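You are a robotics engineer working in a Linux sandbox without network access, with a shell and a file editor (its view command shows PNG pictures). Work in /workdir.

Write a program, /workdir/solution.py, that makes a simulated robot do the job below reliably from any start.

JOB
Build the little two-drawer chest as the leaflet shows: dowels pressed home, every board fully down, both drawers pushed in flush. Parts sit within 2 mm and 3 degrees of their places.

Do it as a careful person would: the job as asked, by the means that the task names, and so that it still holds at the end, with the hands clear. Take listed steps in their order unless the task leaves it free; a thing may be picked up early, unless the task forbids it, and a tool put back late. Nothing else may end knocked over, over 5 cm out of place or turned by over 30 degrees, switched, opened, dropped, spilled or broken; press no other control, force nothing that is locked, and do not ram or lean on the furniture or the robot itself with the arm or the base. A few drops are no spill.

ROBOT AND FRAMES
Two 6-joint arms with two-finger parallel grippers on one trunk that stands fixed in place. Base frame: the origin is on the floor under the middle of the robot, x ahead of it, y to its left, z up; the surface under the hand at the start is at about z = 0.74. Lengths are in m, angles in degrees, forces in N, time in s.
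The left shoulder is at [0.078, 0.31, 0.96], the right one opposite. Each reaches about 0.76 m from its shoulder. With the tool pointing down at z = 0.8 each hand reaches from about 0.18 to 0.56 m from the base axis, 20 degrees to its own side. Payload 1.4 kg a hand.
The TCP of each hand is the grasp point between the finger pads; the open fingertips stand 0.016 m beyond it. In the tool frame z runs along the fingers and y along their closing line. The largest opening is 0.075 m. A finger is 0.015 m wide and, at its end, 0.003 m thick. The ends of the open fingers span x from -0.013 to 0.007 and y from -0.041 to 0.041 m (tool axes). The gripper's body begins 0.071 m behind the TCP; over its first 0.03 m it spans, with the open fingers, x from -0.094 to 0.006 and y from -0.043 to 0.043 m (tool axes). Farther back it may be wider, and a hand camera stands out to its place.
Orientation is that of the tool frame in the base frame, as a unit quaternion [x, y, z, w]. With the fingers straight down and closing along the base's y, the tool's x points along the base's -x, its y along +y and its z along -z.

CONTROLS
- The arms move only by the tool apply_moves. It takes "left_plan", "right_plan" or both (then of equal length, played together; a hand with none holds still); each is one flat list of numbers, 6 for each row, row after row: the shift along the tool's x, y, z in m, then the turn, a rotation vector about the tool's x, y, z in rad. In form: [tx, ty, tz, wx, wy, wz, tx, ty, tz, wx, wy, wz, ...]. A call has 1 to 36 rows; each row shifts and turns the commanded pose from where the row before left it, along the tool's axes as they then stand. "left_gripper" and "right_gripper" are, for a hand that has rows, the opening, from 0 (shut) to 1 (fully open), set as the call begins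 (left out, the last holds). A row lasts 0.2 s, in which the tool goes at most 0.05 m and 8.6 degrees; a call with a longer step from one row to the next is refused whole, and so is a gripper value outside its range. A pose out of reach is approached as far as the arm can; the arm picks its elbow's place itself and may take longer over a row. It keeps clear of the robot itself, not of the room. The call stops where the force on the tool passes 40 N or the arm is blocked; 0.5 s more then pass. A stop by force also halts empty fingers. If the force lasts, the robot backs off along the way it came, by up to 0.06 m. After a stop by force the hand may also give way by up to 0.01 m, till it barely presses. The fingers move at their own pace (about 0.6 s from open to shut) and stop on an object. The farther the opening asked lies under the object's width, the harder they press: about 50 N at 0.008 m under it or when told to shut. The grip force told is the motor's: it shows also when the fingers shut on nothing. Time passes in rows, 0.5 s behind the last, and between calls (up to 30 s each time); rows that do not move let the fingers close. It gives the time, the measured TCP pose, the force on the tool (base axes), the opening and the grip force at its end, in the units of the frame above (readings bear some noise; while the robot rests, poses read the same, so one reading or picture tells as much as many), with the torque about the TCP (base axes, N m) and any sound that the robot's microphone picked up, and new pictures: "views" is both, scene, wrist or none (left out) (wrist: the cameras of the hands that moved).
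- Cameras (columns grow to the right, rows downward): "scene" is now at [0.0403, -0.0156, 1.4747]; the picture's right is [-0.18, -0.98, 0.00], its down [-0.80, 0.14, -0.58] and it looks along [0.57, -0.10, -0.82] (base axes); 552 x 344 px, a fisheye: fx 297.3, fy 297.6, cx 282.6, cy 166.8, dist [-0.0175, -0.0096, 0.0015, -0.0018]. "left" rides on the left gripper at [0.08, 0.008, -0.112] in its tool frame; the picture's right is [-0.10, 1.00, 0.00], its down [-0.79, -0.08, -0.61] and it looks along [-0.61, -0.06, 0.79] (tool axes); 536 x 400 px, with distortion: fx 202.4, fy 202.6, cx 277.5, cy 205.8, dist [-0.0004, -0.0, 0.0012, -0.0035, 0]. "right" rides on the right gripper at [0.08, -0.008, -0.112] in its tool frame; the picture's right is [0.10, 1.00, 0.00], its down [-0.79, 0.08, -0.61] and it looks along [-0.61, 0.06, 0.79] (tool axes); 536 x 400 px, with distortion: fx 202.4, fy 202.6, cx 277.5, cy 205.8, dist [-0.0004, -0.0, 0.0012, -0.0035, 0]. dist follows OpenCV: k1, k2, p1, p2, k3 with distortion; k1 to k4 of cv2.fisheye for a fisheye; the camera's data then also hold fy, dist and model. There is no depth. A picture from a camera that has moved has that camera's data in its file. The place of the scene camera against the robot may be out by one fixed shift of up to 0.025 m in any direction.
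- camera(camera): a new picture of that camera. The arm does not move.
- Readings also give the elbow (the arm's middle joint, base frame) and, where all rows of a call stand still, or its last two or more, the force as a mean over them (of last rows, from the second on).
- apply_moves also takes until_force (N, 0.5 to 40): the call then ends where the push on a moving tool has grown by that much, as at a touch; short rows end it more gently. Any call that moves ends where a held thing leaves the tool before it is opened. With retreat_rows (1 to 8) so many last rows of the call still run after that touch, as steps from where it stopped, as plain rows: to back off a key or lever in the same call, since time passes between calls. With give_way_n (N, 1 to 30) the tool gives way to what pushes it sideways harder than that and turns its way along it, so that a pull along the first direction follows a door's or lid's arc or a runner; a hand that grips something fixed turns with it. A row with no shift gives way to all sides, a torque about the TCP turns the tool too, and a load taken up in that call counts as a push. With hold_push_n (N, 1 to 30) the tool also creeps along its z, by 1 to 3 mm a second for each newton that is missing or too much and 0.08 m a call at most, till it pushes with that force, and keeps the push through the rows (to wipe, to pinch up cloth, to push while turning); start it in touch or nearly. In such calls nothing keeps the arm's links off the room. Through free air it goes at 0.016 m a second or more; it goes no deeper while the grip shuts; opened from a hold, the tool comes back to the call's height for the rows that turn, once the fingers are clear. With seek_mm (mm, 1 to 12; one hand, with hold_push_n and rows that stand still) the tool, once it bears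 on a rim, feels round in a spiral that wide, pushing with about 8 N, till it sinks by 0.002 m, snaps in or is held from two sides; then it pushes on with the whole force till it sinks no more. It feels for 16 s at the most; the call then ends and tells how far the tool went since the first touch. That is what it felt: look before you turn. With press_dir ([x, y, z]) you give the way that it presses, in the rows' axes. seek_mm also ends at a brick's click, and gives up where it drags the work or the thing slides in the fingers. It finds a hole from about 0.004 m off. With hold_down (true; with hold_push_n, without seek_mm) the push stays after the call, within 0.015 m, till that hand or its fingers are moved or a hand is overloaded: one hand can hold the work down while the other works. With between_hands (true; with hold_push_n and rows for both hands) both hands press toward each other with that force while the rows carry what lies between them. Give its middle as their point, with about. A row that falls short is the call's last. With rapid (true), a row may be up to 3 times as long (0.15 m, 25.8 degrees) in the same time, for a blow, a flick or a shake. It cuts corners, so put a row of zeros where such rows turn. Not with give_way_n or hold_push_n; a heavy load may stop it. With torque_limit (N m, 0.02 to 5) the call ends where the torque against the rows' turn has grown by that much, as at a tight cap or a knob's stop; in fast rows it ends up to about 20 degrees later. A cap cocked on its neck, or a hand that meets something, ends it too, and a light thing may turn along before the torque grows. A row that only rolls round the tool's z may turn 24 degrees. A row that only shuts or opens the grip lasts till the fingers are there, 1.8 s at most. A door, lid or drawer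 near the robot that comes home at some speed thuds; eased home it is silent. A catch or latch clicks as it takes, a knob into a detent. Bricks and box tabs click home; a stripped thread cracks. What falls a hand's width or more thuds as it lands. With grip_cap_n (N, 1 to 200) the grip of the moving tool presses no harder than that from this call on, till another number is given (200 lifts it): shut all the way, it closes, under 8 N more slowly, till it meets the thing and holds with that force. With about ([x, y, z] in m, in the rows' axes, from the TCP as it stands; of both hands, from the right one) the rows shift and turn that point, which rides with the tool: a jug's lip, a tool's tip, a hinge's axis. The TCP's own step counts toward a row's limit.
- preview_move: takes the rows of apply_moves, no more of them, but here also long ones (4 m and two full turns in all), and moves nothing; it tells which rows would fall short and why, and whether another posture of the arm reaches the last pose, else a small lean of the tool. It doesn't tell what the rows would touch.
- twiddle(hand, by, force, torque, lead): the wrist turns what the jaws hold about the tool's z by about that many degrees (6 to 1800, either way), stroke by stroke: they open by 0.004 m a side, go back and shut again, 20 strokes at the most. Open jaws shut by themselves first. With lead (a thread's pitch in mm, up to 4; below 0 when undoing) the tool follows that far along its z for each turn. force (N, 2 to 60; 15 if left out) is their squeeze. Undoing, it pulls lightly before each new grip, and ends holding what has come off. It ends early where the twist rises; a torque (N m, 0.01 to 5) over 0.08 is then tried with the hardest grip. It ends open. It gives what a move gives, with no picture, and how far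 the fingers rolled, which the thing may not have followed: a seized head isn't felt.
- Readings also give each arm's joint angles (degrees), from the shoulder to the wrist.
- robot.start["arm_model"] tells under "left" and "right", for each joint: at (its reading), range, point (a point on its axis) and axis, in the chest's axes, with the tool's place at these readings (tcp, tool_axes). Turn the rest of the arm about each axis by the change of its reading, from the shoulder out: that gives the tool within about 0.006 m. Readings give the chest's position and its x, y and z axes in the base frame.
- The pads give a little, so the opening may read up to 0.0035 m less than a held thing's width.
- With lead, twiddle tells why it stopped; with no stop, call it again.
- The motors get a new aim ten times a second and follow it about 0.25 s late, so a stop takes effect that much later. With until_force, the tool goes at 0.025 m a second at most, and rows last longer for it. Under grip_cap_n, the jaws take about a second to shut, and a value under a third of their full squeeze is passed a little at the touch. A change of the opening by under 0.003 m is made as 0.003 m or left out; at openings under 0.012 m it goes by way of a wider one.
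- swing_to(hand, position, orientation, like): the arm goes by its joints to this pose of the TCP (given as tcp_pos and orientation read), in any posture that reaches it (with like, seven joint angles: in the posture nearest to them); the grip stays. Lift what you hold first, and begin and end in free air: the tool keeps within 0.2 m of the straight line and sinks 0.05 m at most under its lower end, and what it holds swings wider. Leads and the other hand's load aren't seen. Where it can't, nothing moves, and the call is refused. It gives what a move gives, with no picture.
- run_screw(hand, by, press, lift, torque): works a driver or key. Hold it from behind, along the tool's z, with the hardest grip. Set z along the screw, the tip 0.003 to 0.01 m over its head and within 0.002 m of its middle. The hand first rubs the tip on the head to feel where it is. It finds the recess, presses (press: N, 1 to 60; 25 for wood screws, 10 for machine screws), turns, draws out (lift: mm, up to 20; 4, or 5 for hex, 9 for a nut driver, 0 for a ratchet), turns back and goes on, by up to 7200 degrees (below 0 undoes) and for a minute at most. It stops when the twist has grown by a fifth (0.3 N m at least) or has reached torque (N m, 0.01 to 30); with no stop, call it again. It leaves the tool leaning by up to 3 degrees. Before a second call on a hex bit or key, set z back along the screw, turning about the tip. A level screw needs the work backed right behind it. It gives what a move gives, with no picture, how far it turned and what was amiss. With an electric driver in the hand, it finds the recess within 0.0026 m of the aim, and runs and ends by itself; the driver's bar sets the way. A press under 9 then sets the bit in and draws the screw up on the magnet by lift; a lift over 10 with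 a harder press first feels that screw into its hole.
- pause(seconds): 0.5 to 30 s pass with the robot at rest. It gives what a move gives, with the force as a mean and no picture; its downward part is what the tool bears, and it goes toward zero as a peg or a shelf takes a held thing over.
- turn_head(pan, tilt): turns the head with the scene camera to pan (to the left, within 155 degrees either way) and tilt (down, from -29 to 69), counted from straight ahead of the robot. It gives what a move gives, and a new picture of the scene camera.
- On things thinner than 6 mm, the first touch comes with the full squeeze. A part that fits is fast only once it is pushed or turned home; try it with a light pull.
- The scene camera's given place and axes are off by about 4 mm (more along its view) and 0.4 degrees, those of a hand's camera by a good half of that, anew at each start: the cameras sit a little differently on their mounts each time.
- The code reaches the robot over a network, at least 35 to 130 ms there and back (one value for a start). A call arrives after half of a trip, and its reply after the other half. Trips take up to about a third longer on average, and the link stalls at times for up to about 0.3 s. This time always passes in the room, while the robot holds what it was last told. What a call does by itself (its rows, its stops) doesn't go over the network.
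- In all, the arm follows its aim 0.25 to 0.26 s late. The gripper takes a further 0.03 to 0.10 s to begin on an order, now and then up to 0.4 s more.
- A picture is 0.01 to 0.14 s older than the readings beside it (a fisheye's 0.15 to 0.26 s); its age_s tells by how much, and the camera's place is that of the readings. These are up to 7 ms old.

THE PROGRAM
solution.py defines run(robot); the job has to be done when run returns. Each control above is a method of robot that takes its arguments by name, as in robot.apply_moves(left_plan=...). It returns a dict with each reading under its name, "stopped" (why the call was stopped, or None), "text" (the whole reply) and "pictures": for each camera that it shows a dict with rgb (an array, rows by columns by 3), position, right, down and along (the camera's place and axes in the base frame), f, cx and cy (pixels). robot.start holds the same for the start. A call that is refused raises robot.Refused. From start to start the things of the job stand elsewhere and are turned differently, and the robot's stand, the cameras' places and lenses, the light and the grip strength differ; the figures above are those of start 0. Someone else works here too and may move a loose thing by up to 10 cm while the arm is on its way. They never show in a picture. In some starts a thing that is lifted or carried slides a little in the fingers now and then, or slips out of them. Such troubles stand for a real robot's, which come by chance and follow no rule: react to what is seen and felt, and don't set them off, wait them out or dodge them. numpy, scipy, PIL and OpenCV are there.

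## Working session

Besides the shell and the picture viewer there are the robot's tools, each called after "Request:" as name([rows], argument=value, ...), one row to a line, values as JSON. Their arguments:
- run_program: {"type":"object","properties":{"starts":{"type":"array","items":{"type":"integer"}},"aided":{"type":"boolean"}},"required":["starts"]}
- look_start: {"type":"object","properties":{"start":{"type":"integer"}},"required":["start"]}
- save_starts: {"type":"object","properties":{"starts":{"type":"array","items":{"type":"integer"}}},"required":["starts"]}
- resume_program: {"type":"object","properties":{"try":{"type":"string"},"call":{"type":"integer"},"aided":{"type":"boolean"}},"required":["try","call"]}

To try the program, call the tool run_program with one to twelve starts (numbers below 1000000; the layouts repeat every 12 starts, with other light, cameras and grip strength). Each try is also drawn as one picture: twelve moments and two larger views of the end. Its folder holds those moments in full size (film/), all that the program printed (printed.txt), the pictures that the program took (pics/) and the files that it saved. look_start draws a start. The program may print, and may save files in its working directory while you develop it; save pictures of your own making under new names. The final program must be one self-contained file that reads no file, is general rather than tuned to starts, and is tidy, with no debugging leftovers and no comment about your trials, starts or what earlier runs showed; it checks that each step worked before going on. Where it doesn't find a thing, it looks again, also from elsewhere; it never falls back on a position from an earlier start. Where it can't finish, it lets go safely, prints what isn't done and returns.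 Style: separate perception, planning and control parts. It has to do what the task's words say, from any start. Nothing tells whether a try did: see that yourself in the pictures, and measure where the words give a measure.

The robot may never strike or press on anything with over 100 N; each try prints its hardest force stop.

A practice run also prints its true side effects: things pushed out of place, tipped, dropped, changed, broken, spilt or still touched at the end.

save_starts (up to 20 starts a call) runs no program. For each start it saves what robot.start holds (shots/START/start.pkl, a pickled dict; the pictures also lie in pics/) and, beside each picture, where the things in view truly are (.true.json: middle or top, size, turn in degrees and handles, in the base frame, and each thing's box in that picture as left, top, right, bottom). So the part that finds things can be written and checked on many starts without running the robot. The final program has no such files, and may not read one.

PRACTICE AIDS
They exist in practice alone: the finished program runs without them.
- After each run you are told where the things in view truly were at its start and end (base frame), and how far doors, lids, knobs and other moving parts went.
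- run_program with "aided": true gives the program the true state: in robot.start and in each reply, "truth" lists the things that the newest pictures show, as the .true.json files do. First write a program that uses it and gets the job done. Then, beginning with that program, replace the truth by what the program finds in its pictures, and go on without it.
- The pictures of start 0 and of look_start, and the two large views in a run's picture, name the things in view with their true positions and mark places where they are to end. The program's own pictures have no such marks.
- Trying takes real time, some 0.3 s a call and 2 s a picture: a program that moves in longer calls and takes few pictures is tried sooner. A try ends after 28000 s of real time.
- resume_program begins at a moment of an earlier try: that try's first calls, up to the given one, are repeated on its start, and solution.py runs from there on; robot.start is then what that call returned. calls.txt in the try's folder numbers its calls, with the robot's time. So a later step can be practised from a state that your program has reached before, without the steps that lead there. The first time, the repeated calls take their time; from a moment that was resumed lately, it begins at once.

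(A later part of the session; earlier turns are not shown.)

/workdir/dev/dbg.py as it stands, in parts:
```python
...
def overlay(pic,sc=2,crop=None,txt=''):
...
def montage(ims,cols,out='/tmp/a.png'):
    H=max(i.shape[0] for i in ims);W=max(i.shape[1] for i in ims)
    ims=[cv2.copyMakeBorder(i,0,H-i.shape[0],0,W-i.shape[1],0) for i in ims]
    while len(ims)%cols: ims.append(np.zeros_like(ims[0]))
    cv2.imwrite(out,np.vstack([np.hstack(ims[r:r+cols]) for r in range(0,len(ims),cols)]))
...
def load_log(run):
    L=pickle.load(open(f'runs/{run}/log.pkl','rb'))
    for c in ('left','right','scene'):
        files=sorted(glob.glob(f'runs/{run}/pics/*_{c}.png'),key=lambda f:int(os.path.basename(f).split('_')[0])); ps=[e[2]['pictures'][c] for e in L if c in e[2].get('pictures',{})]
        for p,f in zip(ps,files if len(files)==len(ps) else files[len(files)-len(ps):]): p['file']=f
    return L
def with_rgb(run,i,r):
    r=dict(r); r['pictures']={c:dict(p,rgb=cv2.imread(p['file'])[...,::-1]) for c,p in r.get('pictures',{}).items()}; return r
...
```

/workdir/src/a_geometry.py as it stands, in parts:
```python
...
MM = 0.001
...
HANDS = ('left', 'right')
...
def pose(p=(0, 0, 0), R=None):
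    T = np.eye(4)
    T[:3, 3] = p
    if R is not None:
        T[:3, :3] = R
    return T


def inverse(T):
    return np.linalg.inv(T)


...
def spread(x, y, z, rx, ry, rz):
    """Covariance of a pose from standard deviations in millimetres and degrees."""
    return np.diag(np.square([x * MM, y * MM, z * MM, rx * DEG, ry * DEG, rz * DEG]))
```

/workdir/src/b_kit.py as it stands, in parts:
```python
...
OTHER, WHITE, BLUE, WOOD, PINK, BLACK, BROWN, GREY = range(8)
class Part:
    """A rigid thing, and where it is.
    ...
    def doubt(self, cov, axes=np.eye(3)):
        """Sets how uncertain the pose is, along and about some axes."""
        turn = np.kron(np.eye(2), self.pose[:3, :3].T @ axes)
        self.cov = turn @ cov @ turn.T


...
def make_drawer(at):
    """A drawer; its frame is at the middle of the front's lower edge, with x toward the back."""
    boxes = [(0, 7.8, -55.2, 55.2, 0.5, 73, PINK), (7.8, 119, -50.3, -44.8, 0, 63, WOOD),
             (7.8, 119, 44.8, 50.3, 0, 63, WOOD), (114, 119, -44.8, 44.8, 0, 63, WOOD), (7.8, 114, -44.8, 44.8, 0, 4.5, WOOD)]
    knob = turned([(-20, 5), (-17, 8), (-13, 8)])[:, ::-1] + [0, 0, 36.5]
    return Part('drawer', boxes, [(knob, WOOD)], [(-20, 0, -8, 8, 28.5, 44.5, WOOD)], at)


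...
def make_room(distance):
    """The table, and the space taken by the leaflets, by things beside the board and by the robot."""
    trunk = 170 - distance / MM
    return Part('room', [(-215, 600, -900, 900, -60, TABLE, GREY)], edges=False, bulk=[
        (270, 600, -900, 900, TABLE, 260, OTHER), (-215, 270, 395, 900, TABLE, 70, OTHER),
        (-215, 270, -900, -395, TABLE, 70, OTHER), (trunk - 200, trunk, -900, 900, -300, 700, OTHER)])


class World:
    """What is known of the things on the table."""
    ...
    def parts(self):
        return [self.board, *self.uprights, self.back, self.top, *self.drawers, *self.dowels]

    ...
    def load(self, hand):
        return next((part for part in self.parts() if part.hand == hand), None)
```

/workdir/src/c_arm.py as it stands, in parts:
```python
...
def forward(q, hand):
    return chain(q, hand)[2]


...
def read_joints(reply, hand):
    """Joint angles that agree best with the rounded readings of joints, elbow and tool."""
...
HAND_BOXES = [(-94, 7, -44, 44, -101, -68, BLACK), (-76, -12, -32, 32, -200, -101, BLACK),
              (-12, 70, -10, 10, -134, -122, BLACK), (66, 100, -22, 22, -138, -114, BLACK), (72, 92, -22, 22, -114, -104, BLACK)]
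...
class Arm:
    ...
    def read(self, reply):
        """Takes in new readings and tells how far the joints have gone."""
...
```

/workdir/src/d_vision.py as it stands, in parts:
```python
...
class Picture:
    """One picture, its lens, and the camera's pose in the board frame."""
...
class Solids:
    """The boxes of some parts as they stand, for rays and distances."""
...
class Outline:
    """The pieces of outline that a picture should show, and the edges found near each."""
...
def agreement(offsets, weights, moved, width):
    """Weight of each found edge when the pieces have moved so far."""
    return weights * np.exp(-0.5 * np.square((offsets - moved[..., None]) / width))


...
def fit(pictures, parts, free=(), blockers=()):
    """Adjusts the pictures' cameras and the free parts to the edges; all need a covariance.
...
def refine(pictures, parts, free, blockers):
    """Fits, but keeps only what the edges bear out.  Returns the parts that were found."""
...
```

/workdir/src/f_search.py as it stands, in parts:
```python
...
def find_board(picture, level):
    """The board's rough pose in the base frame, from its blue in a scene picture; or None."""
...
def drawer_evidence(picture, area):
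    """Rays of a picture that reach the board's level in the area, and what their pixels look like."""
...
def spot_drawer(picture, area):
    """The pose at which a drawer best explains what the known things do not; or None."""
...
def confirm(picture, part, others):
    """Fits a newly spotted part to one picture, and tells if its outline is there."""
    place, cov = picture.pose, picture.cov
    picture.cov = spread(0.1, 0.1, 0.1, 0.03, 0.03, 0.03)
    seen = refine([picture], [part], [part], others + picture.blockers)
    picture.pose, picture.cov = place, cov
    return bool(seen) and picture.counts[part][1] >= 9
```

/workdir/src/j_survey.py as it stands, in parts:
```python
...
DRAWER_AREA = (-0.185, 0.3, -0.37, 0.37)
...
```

```bash
cd /workdir; cat src/j_survey.py src/k_board.py dev/probe.py dev/dbg.py dev/y1.py dev/t20.py dev/env.py
```

```text
# ======================================================================================
# The job: finding the board and the loose parts
# ======================================================================================

BOARD_LEVEL = 0.749
DRAWER_AREA = (-0.185, 0.3, -0.37, 0.37)
DOWEL_AREA = (-0.2, 0.42, -0.42, 0.42)
RESTING = spread(2, 2, 0.3, 0.3, 0.3, 3)
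# Tool places (x, y toward the hand's side, z) and attitudes (swing, tilt, roll) for the first pictures.
FIRST_VIEWS = [(-0.03, 0.1, 0.2, 0, 15, 0), (0, 0.06, 0.17, 0, 25, 50), (-0.02, 0.12, 0.16, 0, 20, -50),
               (-0.05, 0.08, 0.15, 30, 25, 0), (-0.03, 0.12, 0.16, -25, 25, 0)]


class Survey:
    """Finds out where the board, the hands and the loose parts are."""

    def __init__(self, rig):
        self.rig, self.world, self.cal, self.plan = rig, rig.world, rig.cal, rig.plan
        self.board_seen = None

    def begin(self):
        for hand in HANDS:
            self.rig.follow(hand, np.linspace(self.rig.arms[hand].q, parked(hand), 8)[1:], 0.04)
        self.overview()
        for hand in HANDS:
            self.calibrate(hand)

    def scene(self):
        """A scene picture that is fitted to the board, and the board's pose as this camera has it."""
        for pan, tilt in ((6, 55), (0, 50), (18, 58), (-10, 60)):
            picture = Picture(self.rig.call('turn_head', pan=pan, tilt=tilt)['pictures']['scene'])
            rough = find_board(picture, BOARD_LEVEL)
            if rough is not None:
                self.world.room = self.world.room or make_room(rough[0, 3])
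                picture.pose, picture.cov = inverse(rough) @ picture.given, spread(15, 15, 15, 0.8, 0.8, 0.8)
                known = [part for part in self.world.parts() if part not in self.world.drawers or part.home]
                picture.blockers = [self.world.room]
                refine([picture], known, [], picture.blockers)
                if picture.sound:
                    board = picture.given @ inverse(picture.pose)
                    return picture, pose([*board[:2, 3], BOARD_LEVEL], rot_z(heading(board)))
        raise Trouble('the work board is not in sight')

    def overview(self, moved=False):
        """Places the board and the loose drawers by the scene camera."""
        picture, board = self.scene()
        if self.board_seen is None:
            self.cal.set_board(board, 15 * MM, 1.2 * DEG)
        elif moved:
            self.shift_board(self.board_before @ inverse(self.board_seen) @ board, 3 * MM, 0.5 * DEG)
        self.board_seen = board
        self.world.drawers = [drawer for drawer in self.world.drawers if drawer.home or drawer.hand]
        self.add_drawers(picture)

    def shift_board(self, board, shift, turn):
        self.world.room.pose = inverse(board) @ self.cal.board() @ self.world.room.pose
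        self.cal.set_board(board, shift, turn)
        self.rig.carry()

    def add_drawers(self, picture):
        masks = []
        for _ in range(4):
            picture.solids, picture.free = Solids(self.world.parts() + picture.blockers + masks), None
            place = spot_drawer(picture, DRAWER_AREA) if len(self.world.drawers) < 2 else None
            if place is None:
                break
            drawer = make_drawer(place)
            drawer.doubt(spread(5, 5, 2, 1.5, 1.5, 4))
            (self.world.drawers if confirm(picture, drawer, self.world.parts()) else masks).append(drawer)
            drawer.cov = drawer.cov + spread(1.5, 1.5, 0.5, 0.5, 0.5, 1)

    def calibrate(self, hand):
        side = 1 if hand == 'left' else -1
        sound = 0
        for x, y, z, swing, tilt, roll in FIRST_VIEWS:
            place = np.array([x, side * y, z])
            outward = unit((place - apply(inverse(self.cal.board()), SHOULDER[hand])) * [1, 1, 0])
            R = tool_axes(np.arctan2(outward[1], outward[0]) - side * swing * DEG, tilt * DEG, roll * DEG)
            tools = np.array([pose(place - back * outward, R) for back in np.arange(0, 0.25, 0.01)])
            reachable = joint_room(self.cal.joints(hand, tools)) > 3 * DEG
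            if reachable.any():
                self.rig.travel(hand, tools[reachable.argmax()], 0.02)
                sound += self.rig.look(hand)[0][0].sound
        self.rig.park(hand)
        if sound < 3:
            raise Trouble(f'the {hand} camera does not make out the board')

    def look_at(self, points, weights, hands=HANDS):
        """Takes the picture that shows most of some weighted points."""
        views = {hand: self.plan.view(hand, points, weights) for hand in hands}
        hand = max(hands, key=lambda hand: views[hand][1])
        if views[hand][0] is None:
            raise Trouble('no hand can look there')
        if self.plan.near(hand, views[hand][0]):
            self.rig.park(other(hand))
        self.rig.travel(hand, views[hand][0])
        return self.rig.look(hand)

    def add_dowels(self, pictures, area):
        """Enters the dowels that some pictures show besides the known ones."""
        for place in spot_dowels(pictures, self.plan.things()[1:], area):
            dowel = make_dowel(place)
            dowel.doubt(spread(2, 2, 1, 3, 3, 8) if abs(place[2, 2]) < 0.5 else spread(1, 1, 3, 3, 3, 1))
            picture = max(pictures, key=lambda picture: sight(picture, place[None, :3, 3] + [0, 0, 0.003])[1][0])
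            if confirm(picture, dowel, self.world.parts()):
                if Solids(self.world.parts()[1:]).distance(dowel.pose[:3, 3]) > 0.002:
                    self.world.dowels.append(dowel)

    def find_dowels(self, wanted, near=None):
        """Looks round, first near the holder or a given point, until so many loose dowels are known."""
        points = field(0.008, DOWEL_AREA).reshape(-1, 3)
        points[:, 2] = ground(self.plan.things()[1:], points) + 0.005
        middle = np.c_[np.clip(points[:, 0], -0.12, 0.3), np.full(len(points), HOLDER_Y * MM)] if near is None else near[:2]
        weights = np.exp(-np.linalg.norm(points[:, :2] - middle, axis=1) / 0.05) * np.where(points[:, 2] > 0.03, 0.1, 1)
        pictures = []
        while len(self.world.loose_dowels()) < wanted and len(pictures) < 12:
            some = self.plan.random.choice(len(points), 700, p=weights / weights.sum())
            pictures += self.look_at(points[some], np.ones(len(some)))[0]
            weights *= 1.02 - np.minimum(1, 1.5 * sight(pictures[-1], points)[1])
            if pictures[-1].sound:
                self.add_dowels(pictures[-1:], DOWEL_AREA)


# ======================================================================================
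# The job: bringing the work within reach
# ======================================================================================

class Bench:
    """Takes hold of parts and moves them about."""

    def __init__(self, survey):
        self.survey, self.rig, self.world, self.cal, self.plan = survey, survey.rig, survey.world, survey.cal, survey.plan

    def go(self, hand, tool, opening=None):
        """Takes a hand to a pose, with the other one out of its way."""
        if self.plan.near(hand, tool):
            self.rig.park(other(hand))
        self.rig.travel(hand, tool, opening)

    def slide_board(self, shift):
        """Slides the work board by its dowel holder; the shift is in the base frame."""
        start = self.cal.board()
        moved = inverse(start) @ shifted(start, shift)
        grips = wall_grips((-105, HOLDER_Y, 11.3), (105, HOLDER_Y, 11.3), 0.008, 0.04, tilts=(0, 10, 20, 30))
        grips.merits = grips.merits / 3 + self.plan.ease('right', moved @ grips.tools)
        for _ in range(3):
            choice = self.plan.choose('right', grips, [np.eye(4)])
            if not choice:
                raise Trouble('the holder cannot be gripped')
            self.go('right', raised(choice.tool, 0.05), choice.opening)
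            self.survey.add_dowels(self.rig.look('right')[0], DOWEL_AREA)
            if Space(self.plan.things()).leeway(choice.tool, choice.opening) > 0.002:
                break
        self.rig.settle('right', raised(choice.tool, 0.015), within=0.0015)
        self.rig.glide('right', choice.tool)
        if not 0.025 < self.rig.set_fingers('right', 0) < 0.034:
            raise Trouble('the fingers have missed the holder')
        self.survey.board_before = start
        first, way = self.rig.tool('right'), unit(moved[:3, 3])
        try:
            for attempt in range(8):
                gap = moved[:3, 3] - (self.rig.tool('right') - first)[:3, 3]
                if gap @ way < 0.004:
                    break
                stride = way * min(gap @ way, 0.07)
                self.rig.glide('right', shifted(self.rig.tool('right'), stride), 0.006, force=way * (8 if attempt == 0 else 1))
        finally:
            self.rig.relax('right')
            self.rig.release('right', 0.04)
            self.survey.shift_board(start @ pose((self.rig.tool('right') - first)[:3, 3] * [1, 1, 0]), 0, 0)
            self.rig.rise('right', 0.1, 0.015)
            self.world.dowels = [dowel for dowel in self.world.dowels if dowel.home]
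            self.rig.park(*HANDS)
            self.survey.overview(moved=True)
import types,traceback
def register():
    m=types.ModuleType(Part.__module__); m.__dict__.update(globals()); sys.modules[Part.__module__]=m
def strip(r):
    o=dict(r); o.pop('text',None)
    if 'pictures' in o: o['pictures']={c:{k:v for k,v in p.items() if k!='rgb'} for c,p in o['pictures'].items()}
    return o
LOGF=None
def say(*a):
    global LOGF
    LOGF=LOGF or open('log.txt','a'); print(f'[{P.n} {P.t:.0f}s]',*a,file=LOGF,flush=True)
class Probe:
    def __init__(s,robot): s.robot=robot; s.start=robot.start; s.Refused=robot.Refused; s.n=0; s.t=0; s.log=[('start',{},strip(s.start))]; s.truth={}; s.note(s.start); s.looks=0
    def note(s,r):
        s.t=r.get('t',s.t)
        if 'truth' in r: s.truth=r['truth']
    def __getattr__(s,name):
        if name.startswith('__'): raise AttributeError(name)
        def f(**k):
            s.n+=1; r=getattr(s.robot,name)(**k); s.log.append((name,k,strip(r))); s.note(r)
            odd={a:b for a,b in r.items() if a=='heard' or ' hand' in a or 'went since' in a or (a=='stopped' and b)}
            if odd: say('  !',odd)
            return r
        return f
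class Pk(pickle.Pickler):
    def persistent_id(s,o): return 'robot' if isinstance(o,Probe) else None
class Un(pickle.Unpickler):
    def persistent_id(s,o): return None
    def persistent_load(s,i): return P
def keep(job,name):
    register(); f=open(name+'.ck','wb'); Pk(f).dump((job,P.n)); f.close(); say('checkpoint',name)
def load(name):
    register(); job,P.n=Un(open('/workdir/runs/'+name+'.ck','rb')).load(); return job
def mm(v): return (np.asarray(v)*1e3).round(1).tolist()
def true_board():
    tb=[t for t in P.truth if 'plinth' in t['name']]
    if tb: P.B=pose([tb[0]['centre'][0],tb[0]['centre'][1],0.749],rot_z((tb[0]['yaw']+90)*DEG))@pose([-0.085,0,0])
    return P.__dict__.get('B')
def true_of(part):
    B=true_board(); key=part.name.split()[-1]; ts=[t for t in P.truth if key in t['name']]
    if B is None or not ts: return None
    cs=[apply(inverse(B),t['centre']) for t in ts]; i=int(np.argmin([np.linalg.norm(c-part.pose[:3,3]) for c in cs]))
    return mm(cs[i]),round(ts[i]['yaw']-heading(B)/DEG+90,1),ts[i]['tilt']
def wrap(cls,name,after=None,before=None):
    f=getattr(cls,name)
    def g(self,*a,**k):
        if before: before(self,*a,**k)
        r=f(self,*a,**k)
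        if after: after(self,r,*a,**k)
        return r
    setattr(cls,name,g)
def after_look(rig,r,*hands):
    os.makedirs('ov',exist_ok=True)
    for p in r[0]:
        cv2.imwrite(f'ov/{P.n:04d}_{p.hand[0]}.jpg',overlay(p,2,txt=f'{P.n} {p.hand}'),[1,88])
    c=r[0][0].counts; tr=[(int((p.outline.trust>0.4).sum()),len(p.outline.trust)) for p in r[0]]
    say('look',''.join(h[0] for h in hands),tr,'unseen',[(p.name,c[p]) for p in c if c[p][0]>=10 and p not in r[1]],*[('held',c[p],mm(p.grip[:3,3]),p.grip[:3,2].round(2).tolist()) for p in c if p.hand])
def after_settle(rig,r,hand,goal,point=TIP_MIDDLE,**k): say('settle',hand[0],mm(apply(rig.tool(hand),point)-apply(goal,point)))
def trouble_init(self,*a): Exception.__init__(self,*a); say('TROUBLE',*a)
def instrument(robot):
    global P
    P=Probe(robot); wrap(Rig,'look',after_look); wrap(Rig,'settle',after_settle); Trouble.__init__=trouble_init
    return P
def finish():
    pickle.dump(P.log,open('log.pkl','wb')); print('calls',P.n,'t',P.t,'cpu',round(time.process_time()))
import pickle,sys,os,glob,time
np.set_printoptions(precision=4, suppress=True, linewidth=200)
def overlay(pic,sc=2,crop=None,txt=''):
    im=cv2.resize(np.clip(pic.rgb,0,255).astype(np.uint8)[...,::-1],None,fx=sc,fy=sc,interpolation=cv2.INTER_CUBIC)
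    o=getattr(pic,'outline',None)
    if o is not None:
        for px,t in zip(o.pixels,o.trust):
            a,b=((px+0.5)*sc-0.5)*16; cv2.line(im,tuple(a.astype(int)),tuple(b.astype(int)),(0,255,0) if t>0.4 else (0,0,255),1,cv2.LINE_AA,4)
    if pic.hand: im=im[::-1,::-1].copy()
    if crop: x,y,w,h=[int(c*sc) for c in crop]; im=im[y:y+h,x:x+w].copy()
    cv2.putText(im,txt,(5,15),0,0.5,(0,255,255),1)
    return im
def montage(ims,cols,out='/tmp/a.png'):
    H=max(i.shape[0] for i in ims);W=max(i.shape[1] for i in ims)
    ims=[cv2.copyMakeBorder(i,0,H-i.shape[0],0,W-i.shape[1],0) for i in ims]
    while len(ims)%cols: ims.append(np.zeros_like(ims[0]))
    cv2.imwrite(out,np.vstack([np.hstack(ims[r:r+cols]) for r in range(0,len(ims),cols)]))
def truth_board(L):
    tb=[t for e in L for t in e[2].get('truth',[]) if 'plinth' in t['name']][0]
    return pose([tb['centre'][0],tb['centre'][1],0.749],rot_z((tb['yaw']+90)*DEG))@pose([-0.085,0,0])
def load_log(run):
    L=pickle.load(open(f'runs/{run}/log.pkl','rb'))
    for c in ('left','right','scene'):
        files=sorted(glob.glob(f'runs/{run}/pics/*_{c}.png'),key=lambda f:int(os.path.basename(f).split('_')[0])); ps=[e[2]['pictures'][c] for e in L if c in e[2].get('pictures',{})]
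        for p,f in zip(ps,files if len(files)==len(ps) else files[len(files)-len(ps):]): p['file']=f
    return L
def with_rgb(run,i,r):
    r=dict(r); r['pictures']={c:dict(p,rgb=cv2.imread(p['file'])[...,::-1]) for c,p in r.get('pictures',{}).items()}; return r
class Replay:
    def __init__(s,run): s.run=run; s.L=load_log(run); s.i=0; s.start=with_rgb(run,0,s.L[0][2])
    def __getattr__(s,name):
        def f(**k):
            s.i+=1; assert s.L[s.i][0]==name,(s.i,name,s.L[s.i][0]); return with_rgb(s.run,s.i,s.L[s.i][2])
        return f
def run(robot):
    instrument(robot)
    try:
        w=World(); rig=Rig(P,w); sv=Survey(rig); b=Bench(sv); sv.begin()
        B=true_board(); say('board',mm(B[:3,3]),heading(B)/DEG,'est',mm(rig.cal.board()[:3,3]))
        for d in w.drawers: say('drawer',mm(apply(d.pose,[.0495,0,.0365])),round(heading(d.pose)/DEG,1),true_of(d))
        wrap(Rig,'glide',lambda rig,r,hand,*a,**k:say('glide',mm(rig.tool(hand)[:3,3]),rig.arms[hand].force,mm(rig.arms[hand].width)))
        x=rig.cal.board()[0,3]; b.slide_board([-min(x-0.4,0.145),0,0])
        B=true_board(); say('board',mm(B[:3,3]),heading(B)/DEG,'est',mm(rig.cal.board()[:3,3]),heading(rig.cal.board())/DEG)
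        for d in w.drawers: say('drawer',mm(apply(d.pose,[.0495,0,.0365])),round(heading(d.pose)/DEG,1),true_of(d))
        keep(b,'pulled')
        wrap(Survey,'add_dowels',lambda s,r,*a:say('dowels',[(mm(d.pose[:3,3]),true_of(d)[0]) for d in w.dowels]))
        sv.find_dowels(6); keep(b,'found'); print('dowels',len(w.dowels),'drawers',len(w.drawers))
    except Exception: print(traceback.format_exc()[-700:])
    finally: finish()
exec(open('dev/env.py').read())
def layout(st):
    L=pickle.load(open(f'runs/010_start{st}/log.pkl','rb')); B=truth_board(L); T={}
    for e in L:
        for t in e[2].get('truth',[]):
            if 'drawer' in t['name'] or 'dowel' in t['name']: T[tuple(np.round(t['centre'],2))]=t
    r=L[0][2]; arms={h:Arm(h,r) for h in HANDS}
    seats={h:inverse(forward(arms[h].q,h))@Picture(r['pictures'][h]).given for h in HANDS}
    return B,list(T.values()),arms,seats
if not os.path.exists('/tmp/lay.pkl'):
    out=[]
    for st in range(12):
        B,T,arms,seats=layout(st); out.append((B,T,{h:a.__dict__ for h,a in arms.items()},seats))
    pickle.dump(out,open('/tmp/lay.pkl','wb'))
LAY=pickle.load(open('/tmp/lay.pkl','rb'))
def setup(st,target=0.40,turn=-0.07):
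    B,T,A,seats=LAY[st]; arms={}
    for h in HANDS:
        arms[h]=Arm.__new__(Arm); arms[h].__dict__.update(A[h]); sg=1 if h=='left' else -1
        arms[h].q=backward(pose([0.28,sg*0.53,0.97],tool_axes(sg*20*DEG,15*DEG)),h)
    w=World(B[0,3]); cal=Calibration(seats); pull=min(B[0,3]-target,0.145)
    B2=pose(B[:3,3]-[pull,0,0],rot_z(heading(B)+turn*pull/MM*DEG)); cal.set_board(B2,0,0); w.room.pose=inverse(B2)@B
    for t in T:
        if 'drawer' in t['name']: w.drawers.append(make_drawer(inverse(B)@pose([*t['centre'][:2],0.749],rot_z((t['yaw']+90)*DEG))@pose([-0.0495,0,0])))
        else:
            P=pose(t['centre'],rot_z((t['yaw']+90)*DEG)@rot_y(np.pi/2*(t['tilt']>45))); table=t['foot_top_z'][0]<0.747
            if table: P[2,3]=0.744
            elif t['tilt']>45: P[2,3]=0.753
            w.dowels.append(make_dowel(inverse(B2 if table else B)@P))
    return w,cal,Planner(w,cal,arms)
import glob as _g
for _f in sorted(_g.glob('/workdir/src/[a-z]_*.py'))+['/workdir/dev/dbg.py']: exec(compile(open(_f).read(),_f,'exec'))
```

```bash
cd /workdir; ls runs | tail -8; ls runs/020_start35 runs/020_start35/pics | head -60; cat runs/020_start35/log.txt | head -60
```

```text
014_start10
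015_start22
016_start22
017_start22
018_start22
019_start22
020_start24
020_start35
runs/020_start35:
calls.txt
film
film.png
found.ck
log.pkl
log.txt
ov
pics
printed.txt
pulled.ck
solution.py

runs/020_start35/pics:
000_left.json
000_left.png
000_right.json
000_right.png
000_scene.json
000_scene.png
003_scene.json
003_scene.png
006_left.json
006_left.png
008_left.json
008_left.png
011_left.json
011_left.png
013_left.json
013_left.png
016_left.json
016_left.png
021_right.json
021_right.png
023_right.json
023_right.png
026_right.json
026_right.png
028_right.json
028_right.png
031_right.json
031_right.png
036_right.json
036_right.png
038_right.json
038_right.png
057_scene.json
057_scene.png
060_right.json
060_right.png
062_right.json
062_right.png
065_right.json
065_right.png
068_right.json
068_right.png
[5 14s] look l [(258, 282)] unseen []
[7 18s] look l [(122, 131)] unseen []
[9 23s] look l [(294, 311)] unseen []
[11 28s] look l [(158, 167)] unseen []
[13 32s] look l [(284, 294)] unseen []
[16 44s] look r [(236, 272)] unseen []
[18 48s] look r [(205, 235)] unseen []
[20 53s] look r [(155, 175)] unseen []
[22 56s] look r [(164, 169)] unseen []
[24 60s] look r [(166, 191)] unseen []
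[25 65s] board [550.0, -50.0, 749.0] 0.0 est [544.6, -53.5, 747.2]
[27 71s] look r [(143, 169)] unseen []
[29 74s] look r [(163, 201)] unseen []
[30 77s] glide [30.4, -178.6, 29.8] [-0.2 -0.4  1.9] 39.8
[31 78s] glide [36.4, -177.9, 33.2] [-0.8  0.1  0.8] 39.8
[32 80s] glide [30.0, -178.3, 30.7] [-2.  -0.2 -0.9] 39.8
[33 81s] glide [36.2, -177.5, 33.8] [-2.7 -0.8  0.5] 39.8
[33 81s] settle r [3.6, 0.5, 2.0]
[34 83s] glide [30.2, -178.7, 17.5] [-6.8 -1.2  6.5] 39.8
[36 88s] glide [-18.9, -180.6, 17.7] [13.9 -1.7 -2.9] 29.8
[37 92s] glide [-88.1, -184.5, 18.6] [14.3 -0.8 -3.5] 30.4
[38 94s] glide [-112.8, -186.6, 18.7] [15.2 -1.6 -2.3] 30.4
[41 100s] glide [29.8, -179.8, 121.3] [-0.8 -0.5 -1.1] 40.2
[43 106s] board [450.9, -58.3, 749.0] -12.0 est [449.2, -62.3, 747.2] -12.300029862244436
[43 106s] checkpoint pulled
[45 114s] look r [(67, 99)] unseen []
[45 114s] dowels []
[47 118s] look r [(41, 114)] unseen [('work board', (90, 28))]
[49 121s] look r [(161, 177)] unseen []
[49 121s] dowels [([7.2, -149.0, 3.3], [8.3, -149.2, 4.0]), ([-99.3, -151.2, 3.2], [-97.5, -151.3, 4.0]), ([156.4, -181.2, 2.9], [156.0, -180.2, 4.0]), ([1.0, -80.2, 3.6], [1.8, -80.0, 4.0]), ([297.6, -8.2, -4.4], [300.0, -6.4, -5.0])]
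[51 128s] look r [(155, 194)] unseen []
[51 128s] dowels [([7.5, -149.0, 4.2], [8.3, -149.2, 4.0]), ([-98.6, -151.1, 4.3], [-97.5, -151.3, 4.0]), ([156.3, -181.1, 3.0], [156.0, -180.2, 4.0]), ([1.0, -80.2, 3.6], [1.8, -80.0, 4.0]), ([297.6, -8.2, -4.4], [300.0, -6.4, -5.0]), ([3.0, -203.8, 3.6], [3.7, -204.4, 4.0]), ([-190.2, -280.3, -4.3], [-97.5, -151.3, 4.0])]
[51 128s] checkpoint found
```

View /workdir/runs/020_start35/film.png

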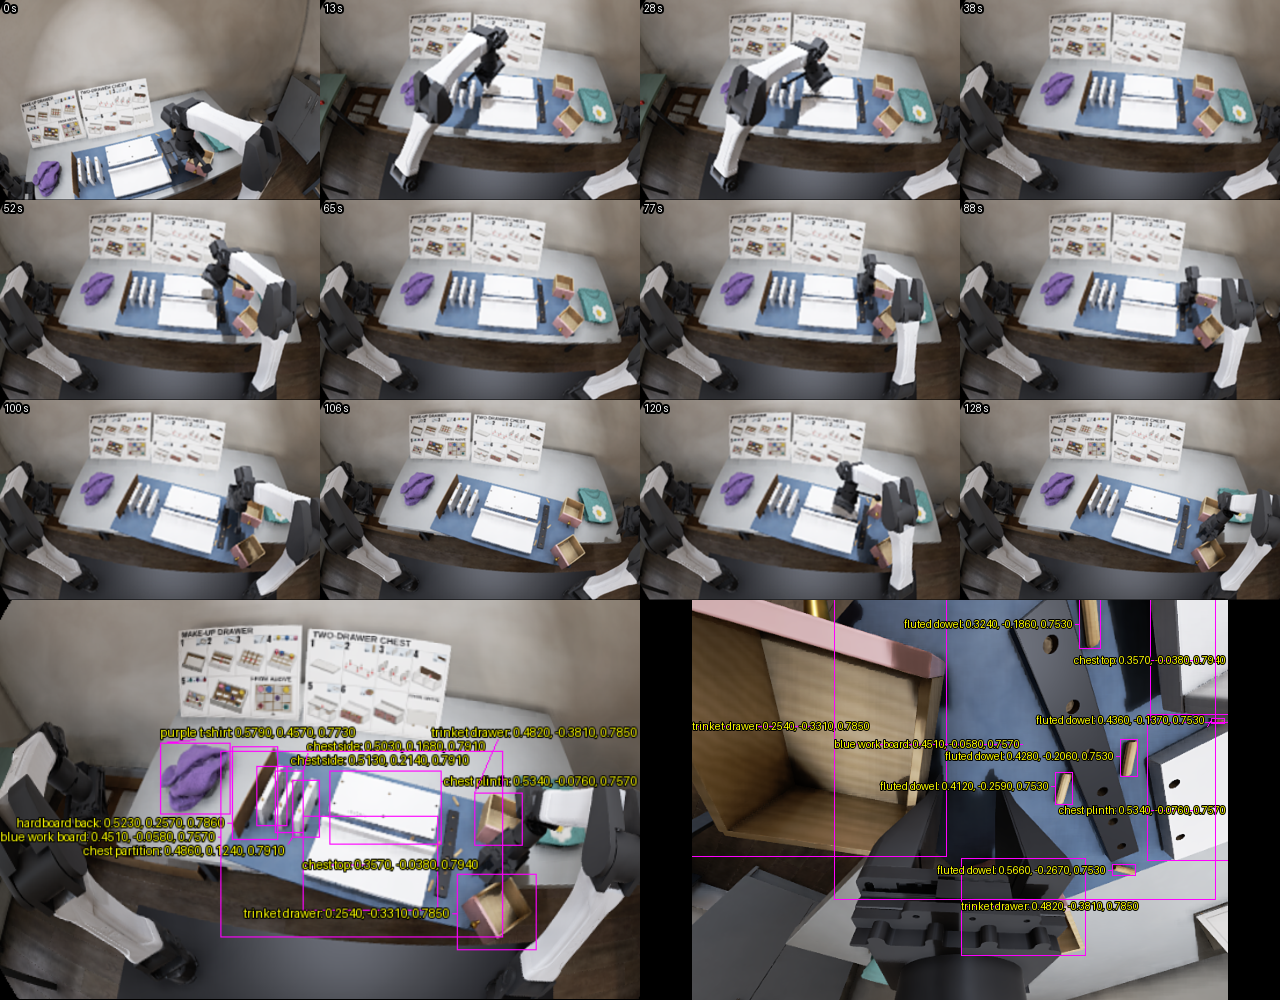

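```bash
cd /workdir; cat > dev/t22.py <<'EOF'
exec(open('dev/env.py').read())
ims=[]
for run in sys.argv[1:]:
    L=load_log(run)
    for i,e in enumerate(L):
        if e[0]=='turn_head':
            r=with_rgb(run,i,e[2]); picture=Picture(r['pictures']['scene']); rough=find_board(picture,0.749)
            w=World(); w.room=make_room(rough[0,3])
            picture.pose, picture.cov = inverse(rough) @ picture.given, spread(15, 15, 15, 0.8, 0.8, 0.8)
            picture.blockers=[w.room]; refine([picture],w.parts(),[],picture.blockers)
            picture.solids=Solids(w.parts()+picture.blockers)
            ev=drawer_evidence(picture,DRAWER_AREA); print(run,i,picture.sound,len(ev[1]),ev[2].sum(axis=0))
            t=time.time(); place=spot_drawer(picture,DRAWER_AREA); print(place,time.time()-t)
            if place is not None:
                d=make_drawer(place); d.doubt(spread(5, 5, 2, 1.5, 1.5, 4)); print(confirm(picture,d,w.parts()),picture.counts)
EOF
python3 dev/t22.py 020_start35 020_start24
```

```text
020_start35 3 True 0 [0. 0.]
None 0.0404510498046875
020_start35 43 True 0 [0. 0.]
None 0.040705204010009766
020_start24 3 True 0 [0. 0.]
None 0.04094076156616211
020_start24 43 True 0 [0. 0.]
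None 0.04058837890625
```

```bash
cd /workdir; python3 - <<'EOF'
import cv2,numpy as np
ims=[]
for f in ['runs/020_start35/pics/000_left.png','runs/020_start35/pics/006_left.png','runs/020_start35/pics/021_right.png','runs/020_start35/pics/038_right.png']:
    im=cv2.imread(f)[::-1,::-1]
    c=im[90:270,140:380]
    c=(255*(c/255.)**0.6).astype(np.uint8)
    ims.append(cv2.resize(c,None,fx=2.7,fy=2.7,interpolation=cv2.INTER_CUBIC))
cv2.imwrite('/tmp/a.png',np.vstack([np.hstack(ims[:2]),np.hstack(ims[2:])]))
EOF
```

```text
(no output)
```

View /tmp/a.png

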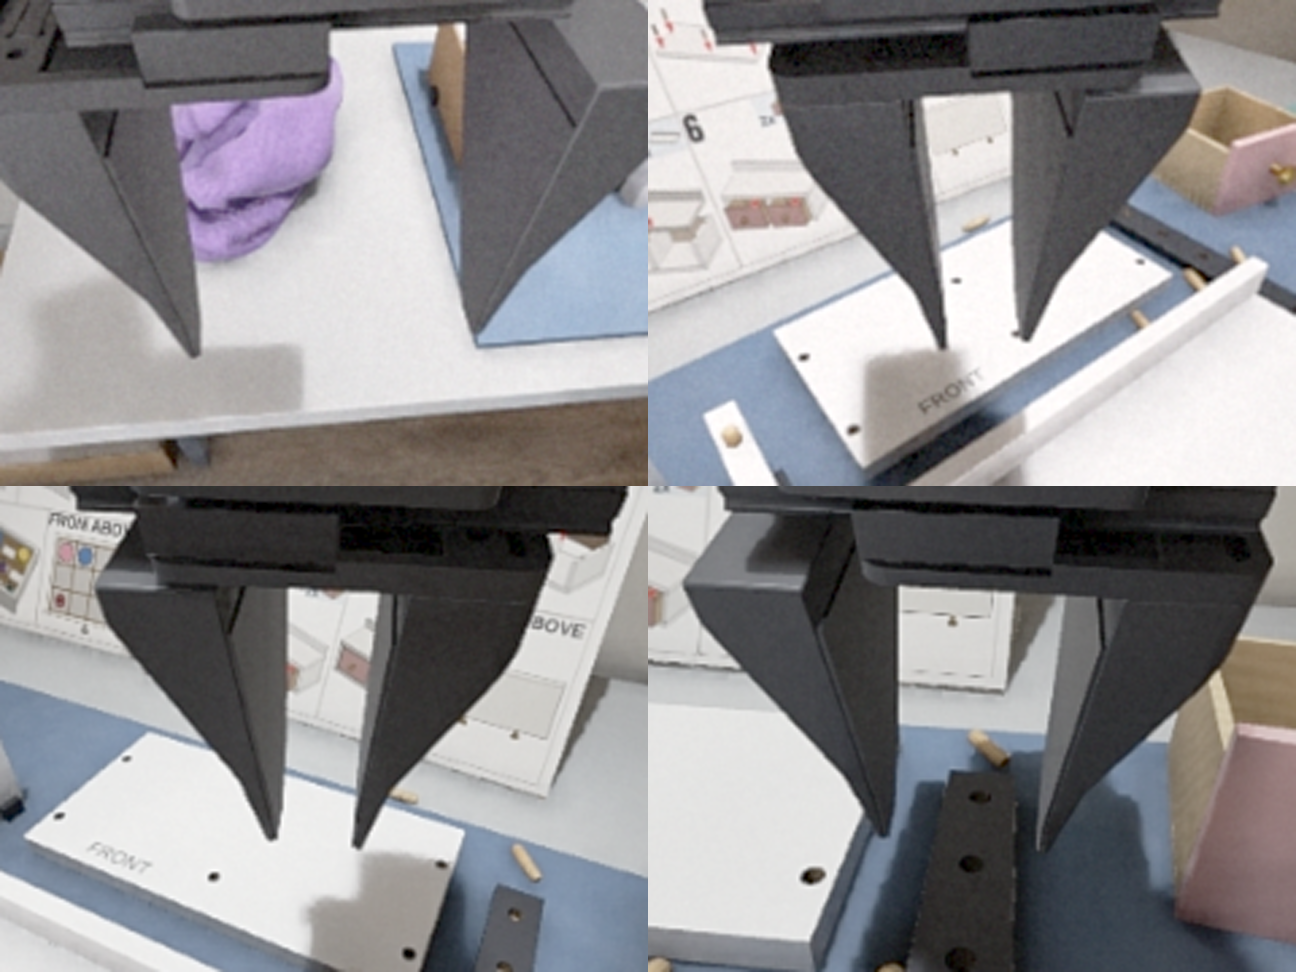

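```bash
cd /workdir; cat > dev/t23.py <<'EOF'
exec(open('dev/env.py').read())
def make_tips(width,at,prof):
    half=width/MM/2
    corners=np.array([(x,half+y,z) for z,back,thick,front in prof for x in (back,front) for y in (0,thick)])
    return Part('fingertips',rounds=[(corners*[1,s,1],BLACK) for s in (1,-1)],at=at)
prof=[(16,-5,2.0,5),(0,-17,6.5,5)]
if len(sys.argv)>1: prof=eval(sys.argv[1])
ims=[];R=[]
for st in range(12):
    run=f'010_start{st}'; L=load_log(run)
    for h in HANDS:
        out=[]
        for i,e in enumerate(L):
            if h in e[2].get('pictures',{}):
                r=with_rgb(run,i,e[2]); p=Picture(r['pictures'][h],h)
                if i==0: seat=inverse(forward(read_joints(r,h),h))@p.given
                if h+'_width' in r: width=r[h+'_width']
                else: width=[x[2][h+'_width'] for x in L[:i] if h+'_width' in x[2]][-1]
                p.pose=seat.copy(); p.cov=spread(.01,.01,.01,.001,.001,.001)
                t=make_tips(width,np.eye(4),prof); t.cov=spread(1.5,1.5,1.5,.2,.2,.2)
                body=Part('b',HAND_BOXES[:1],edges=False)
                c=fit([p],[t],[t],[body])[t]; out.append(np.r_[t.pose[:3,3]*1e3,width*1e3,c])
                if st<3 and len(out)<3: ims.append(overlay(p,5,(175,170,150,65),f'{st}{h}'))
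                if len(out)>5: break
        out=np.array(out); R.append(np.median(out[1:,:3],axis=0)); print(st,h[0],out[0].round(1),np.median(out[1:],axis=0).round(1),out[1:,:3].std(axis=0).round(2))
R=np.array(R); print(R[0::2].mean(0),R[1::2].mean(0),R.std(0))
montage(ims[:8],2)
EOF
python3 dev/t23.py
```

```text
0 l [ 1.2  0.8 -0.8 74.9 46.  32. ] [nan nan nan nan nan nan] [nan nan nan]
0 r [ 2.3 -1.1 -1.4 74.9 46.  31. ] [-0.7 -0.1 -0.1  0.  43.  18. ] [1.26 0.28 0.71]
1 l [ 1.5 -1.2  0.1 75.  46.  32. ] [nan nan nan nan nan nan] [nan nan nan]
1 r [ 0.2 -0.9 -0.1 75.  45.  26. ] [ 0.2  0.1 -0.2  0.  43.  21. ] [0.61 0.12 0.19]
2 l [ 2.  -0.6  0.3 74.9 46.  33. ] [nan nan nan nan nan nan] [nan nan nan]
2 r [ 3.8  0.5 -0.5 74.9 46.  25. ] [-0.1  1.3  0.7  0.  43.  20. ] [0.9  0.09 0.69]
3 l [ 2.  -0.4  1.7 75.  45.  30. ] [nan nan nan nan nan nan] [nan nan nan]
3 r [ 3.4  0.1 -2.2 75.  46.  30. ] [ 2.2  2.1  0.6  0.  43.  16. ] [0.95 0.17 0.27]
4 l [ 1.6  0.3 -1.2 74.9 46.  31. ] [nan nan nan nan nan nan] [nan nan nan]
4 r [-0.7  2.4  3.3 74.9 44.  31. ] [ 1.6 -0.3  0.3  0.  43.  16. ] [1.48 2.61 0.98]
5 l [-0.3 -0.1 -0.3 75.1 45.  29. ] [nan nan nan nan nan nan] [nan nan nan]
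5 r [-2.2 -2.3 -1.8 75.1 45.  30. ] [-0.3 -0.2 -0.5  0.  43.  16. ] [1.28 0.63 0.6 ]
6 l [ 1.6  0.2  4.1 75.  44.  26. ] [nan nan nan nan nan nan] [nan nan nan]
6 r [-2.8  1.   0.6 75.  44.  30. ] [ 1.2 -2.3  0.2  0.  43.  12. ] [0.3  2.73 0.9 ]
7 l [ 0.6 -1.2 -2.4 74.9 46.  31. ] [nan nan nan nan nan nan] [nan nan nan]
7 r [-2.6  1.6 -1.1 74.9 45.  32. ] [-0.2 -0.8 -0.7  0.  44.  18. ] [0.72 1.72 0.42]
8 l [ 4.1 -1.5 -1.7 75.  46.  31. ] [nan nan nan nan nan nan] [nan nan nan]
8 r [ 1.8  0.1 -4.1 75.  46.  29. ] [-0.7  1.  -0.7  0.  43.  11. ] [1.59 0.49 0.39]
9 l [-0.1 -2.1 -2.1 75.1 46.  32. ] [nan nan nan nan nan nan] [nan nan nan]
9 r [-0.7  1.5  3.4 75.1 44.  28. ] [ 0.1  2.5 -0.2  0.  43.  18. ] [1.11 2.52 0.47]
10 l [-0.6 -1.8  2.8 75.1 44.  26. ] [nan nan nan nan nan nan] [nan nan nan]
10 r [ 2.3 -0.2 -2.7 75.1 46.  29. ] [ 1.1  1.6  0.5  0.  43.  16. ] [0.52 0.37 0.64]
11 l [ 1.   0.4 -0.7 75.  46.  32. ] [nan nan nan nan nan nan] [nan nan nan]
11 r [-0.5  0.2 -0.9 75.  45.  30. ] [-2.4  1.1 -1.9  0.  43.  23. ] [0.69 0.21 0.87]
[nan nan nan] [ 0.1734  0.4904 -0.1671] [nan nan nan]
numpy/_core/fromnumeric.py:3860: RuntimeWarning: Mean of empty slice.
  return _methods._mean(a, axis=axis, dtype=dtype,
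numpy/_core/_methods.py:136: RuntimeWarning: invalid value encountered in divide
  ret = um.true_divide(
numpy/_core/_methods.py:222: RuntimeWarning: Degrees of freedom <= 0 for slice
  ret = _var(a, axis=axis, dtype=dtype, out=out, ddof=ddof,
numpy/_core/_methods.py:180: RuntimeWarning: invalid value encountered in divide
  arrmean = um.true_divide(arrmean, div, out=arrmean,
numpy/_core/_methods.py:211: RuntimeWarning: invalid value encountered in divide
  ret = um.true_divide(
```

View /tmp/a.png

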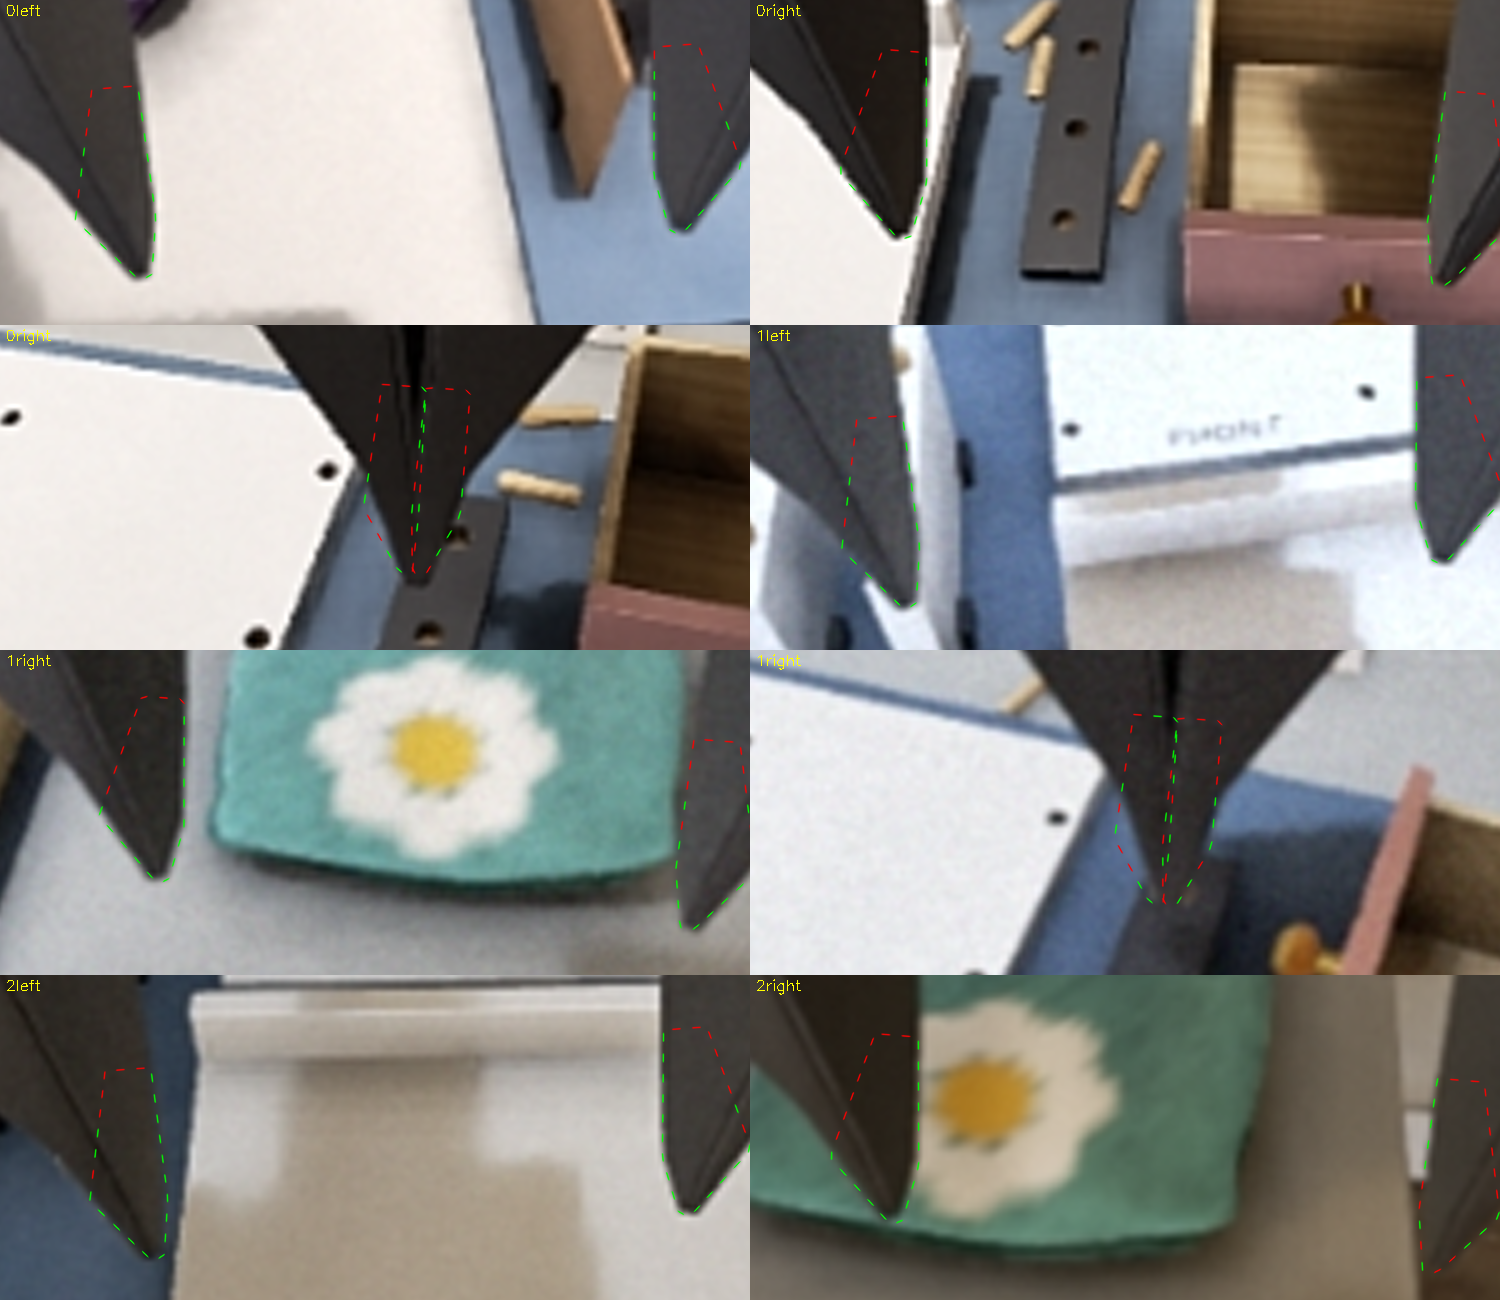

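```bash
cd /workdir; ls shots | tr '\n' ' '; cat > dev/t24.py <<'EOF'
exec(open('dev/env.py').read())
from scipy.optimize import least_squares
def make_tips(width,at,prof):
    half=width/MM/2
    corners=np.array([(x,half+y,z) for z,back,thick,front in prof for x in (back,front) for y in (0,thick)])
    return Part('fingertips',rounds=[(corners*[1,s,1],BLACK) for s in (1,-1)],at=at)
data=[]
for f in sorted(glob.glob('shots/*/start.pkl')):
    r=pickle.load(open(f,'rb'))
    for h in HANDS:
        p=Picture(r['pictures'][h],h); data.append((p,inverse(forward(read_joints(r,h),h))@p.given,r[h+'_width'],h))
print(len(data)); body=Part('b',HAND_BOXES[:1],edges=False)
def run(v,show=False):
    prof=[(16,v[0],v[1],5),(2,v[2],v[3],v[4])]; sc=0; R=[]; ims=[]
    for p,seat,width,h in data[:(200 if show else 24)]:
        p.pose=seat.copy(); p.cov=spread(.01,.01,.01,.001,.001,.001)
        t=make_tips(width,np.eye(4),prof); t.cov=spread(2.5,2,2.5,.25,.25,.25)
        c=fit([p],[t],[t],[body])[t]; R.append(np.r_[t.pose[:3,3]*1e3,c])
        o=Outline(p,[t],Solids([body]),4); sc+=agreement(o.offsets,o.weights,np.zeros(len(o.owner)),0.4).max(axis=1).sum()/len(o.owner)
        if show and len(ims)<4: ims.append(overlay(p,8,(205,180,145,50)) if h=='left' else overlay(p,8,(195,180,145,50)))
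    if show: montage(ims,1); R=np.array(R); print(R[0::2].mean(0),R[1::2].mean(0),R.std(0))
    return sc
v=np.array([-5,2,-15.5,5.5,5.]); best=run(v)
for st in (1,0.5,0.25):
    for rep in range(2):
        for i in range(5):
            for d in (st,-st):
                u=v.copy(); u[i]+=d*(2 if i in(0,2,4) else 1); s=run(u)
                if s>best: best,v=s,u; break
    print(v,best)
run(v,True)
EOF
time python3 dev/t24.py
```

```text
0 1 10 11 2 3 4 5 6 7 8 9 24
[ -5.    3.  -17.5   5.5   5. ] 5.199212370864946
[ -5.    3.  -18.5   5.5   5. ] 5.228654871786715
[ -5.5    2.75 -18.5    5.5    5.  ] 5.270617781065837
[ 1.5344 -0.6138 -0.8081 44.0833 29.25  ] [ 0.7094  0.1801 -1.6677 44.1667 29.    ] [1.8835 1.177  2.27   0.8323 1.9216]
real	0m13.986s
user	0m13.567s
sys	0m0.267s
```

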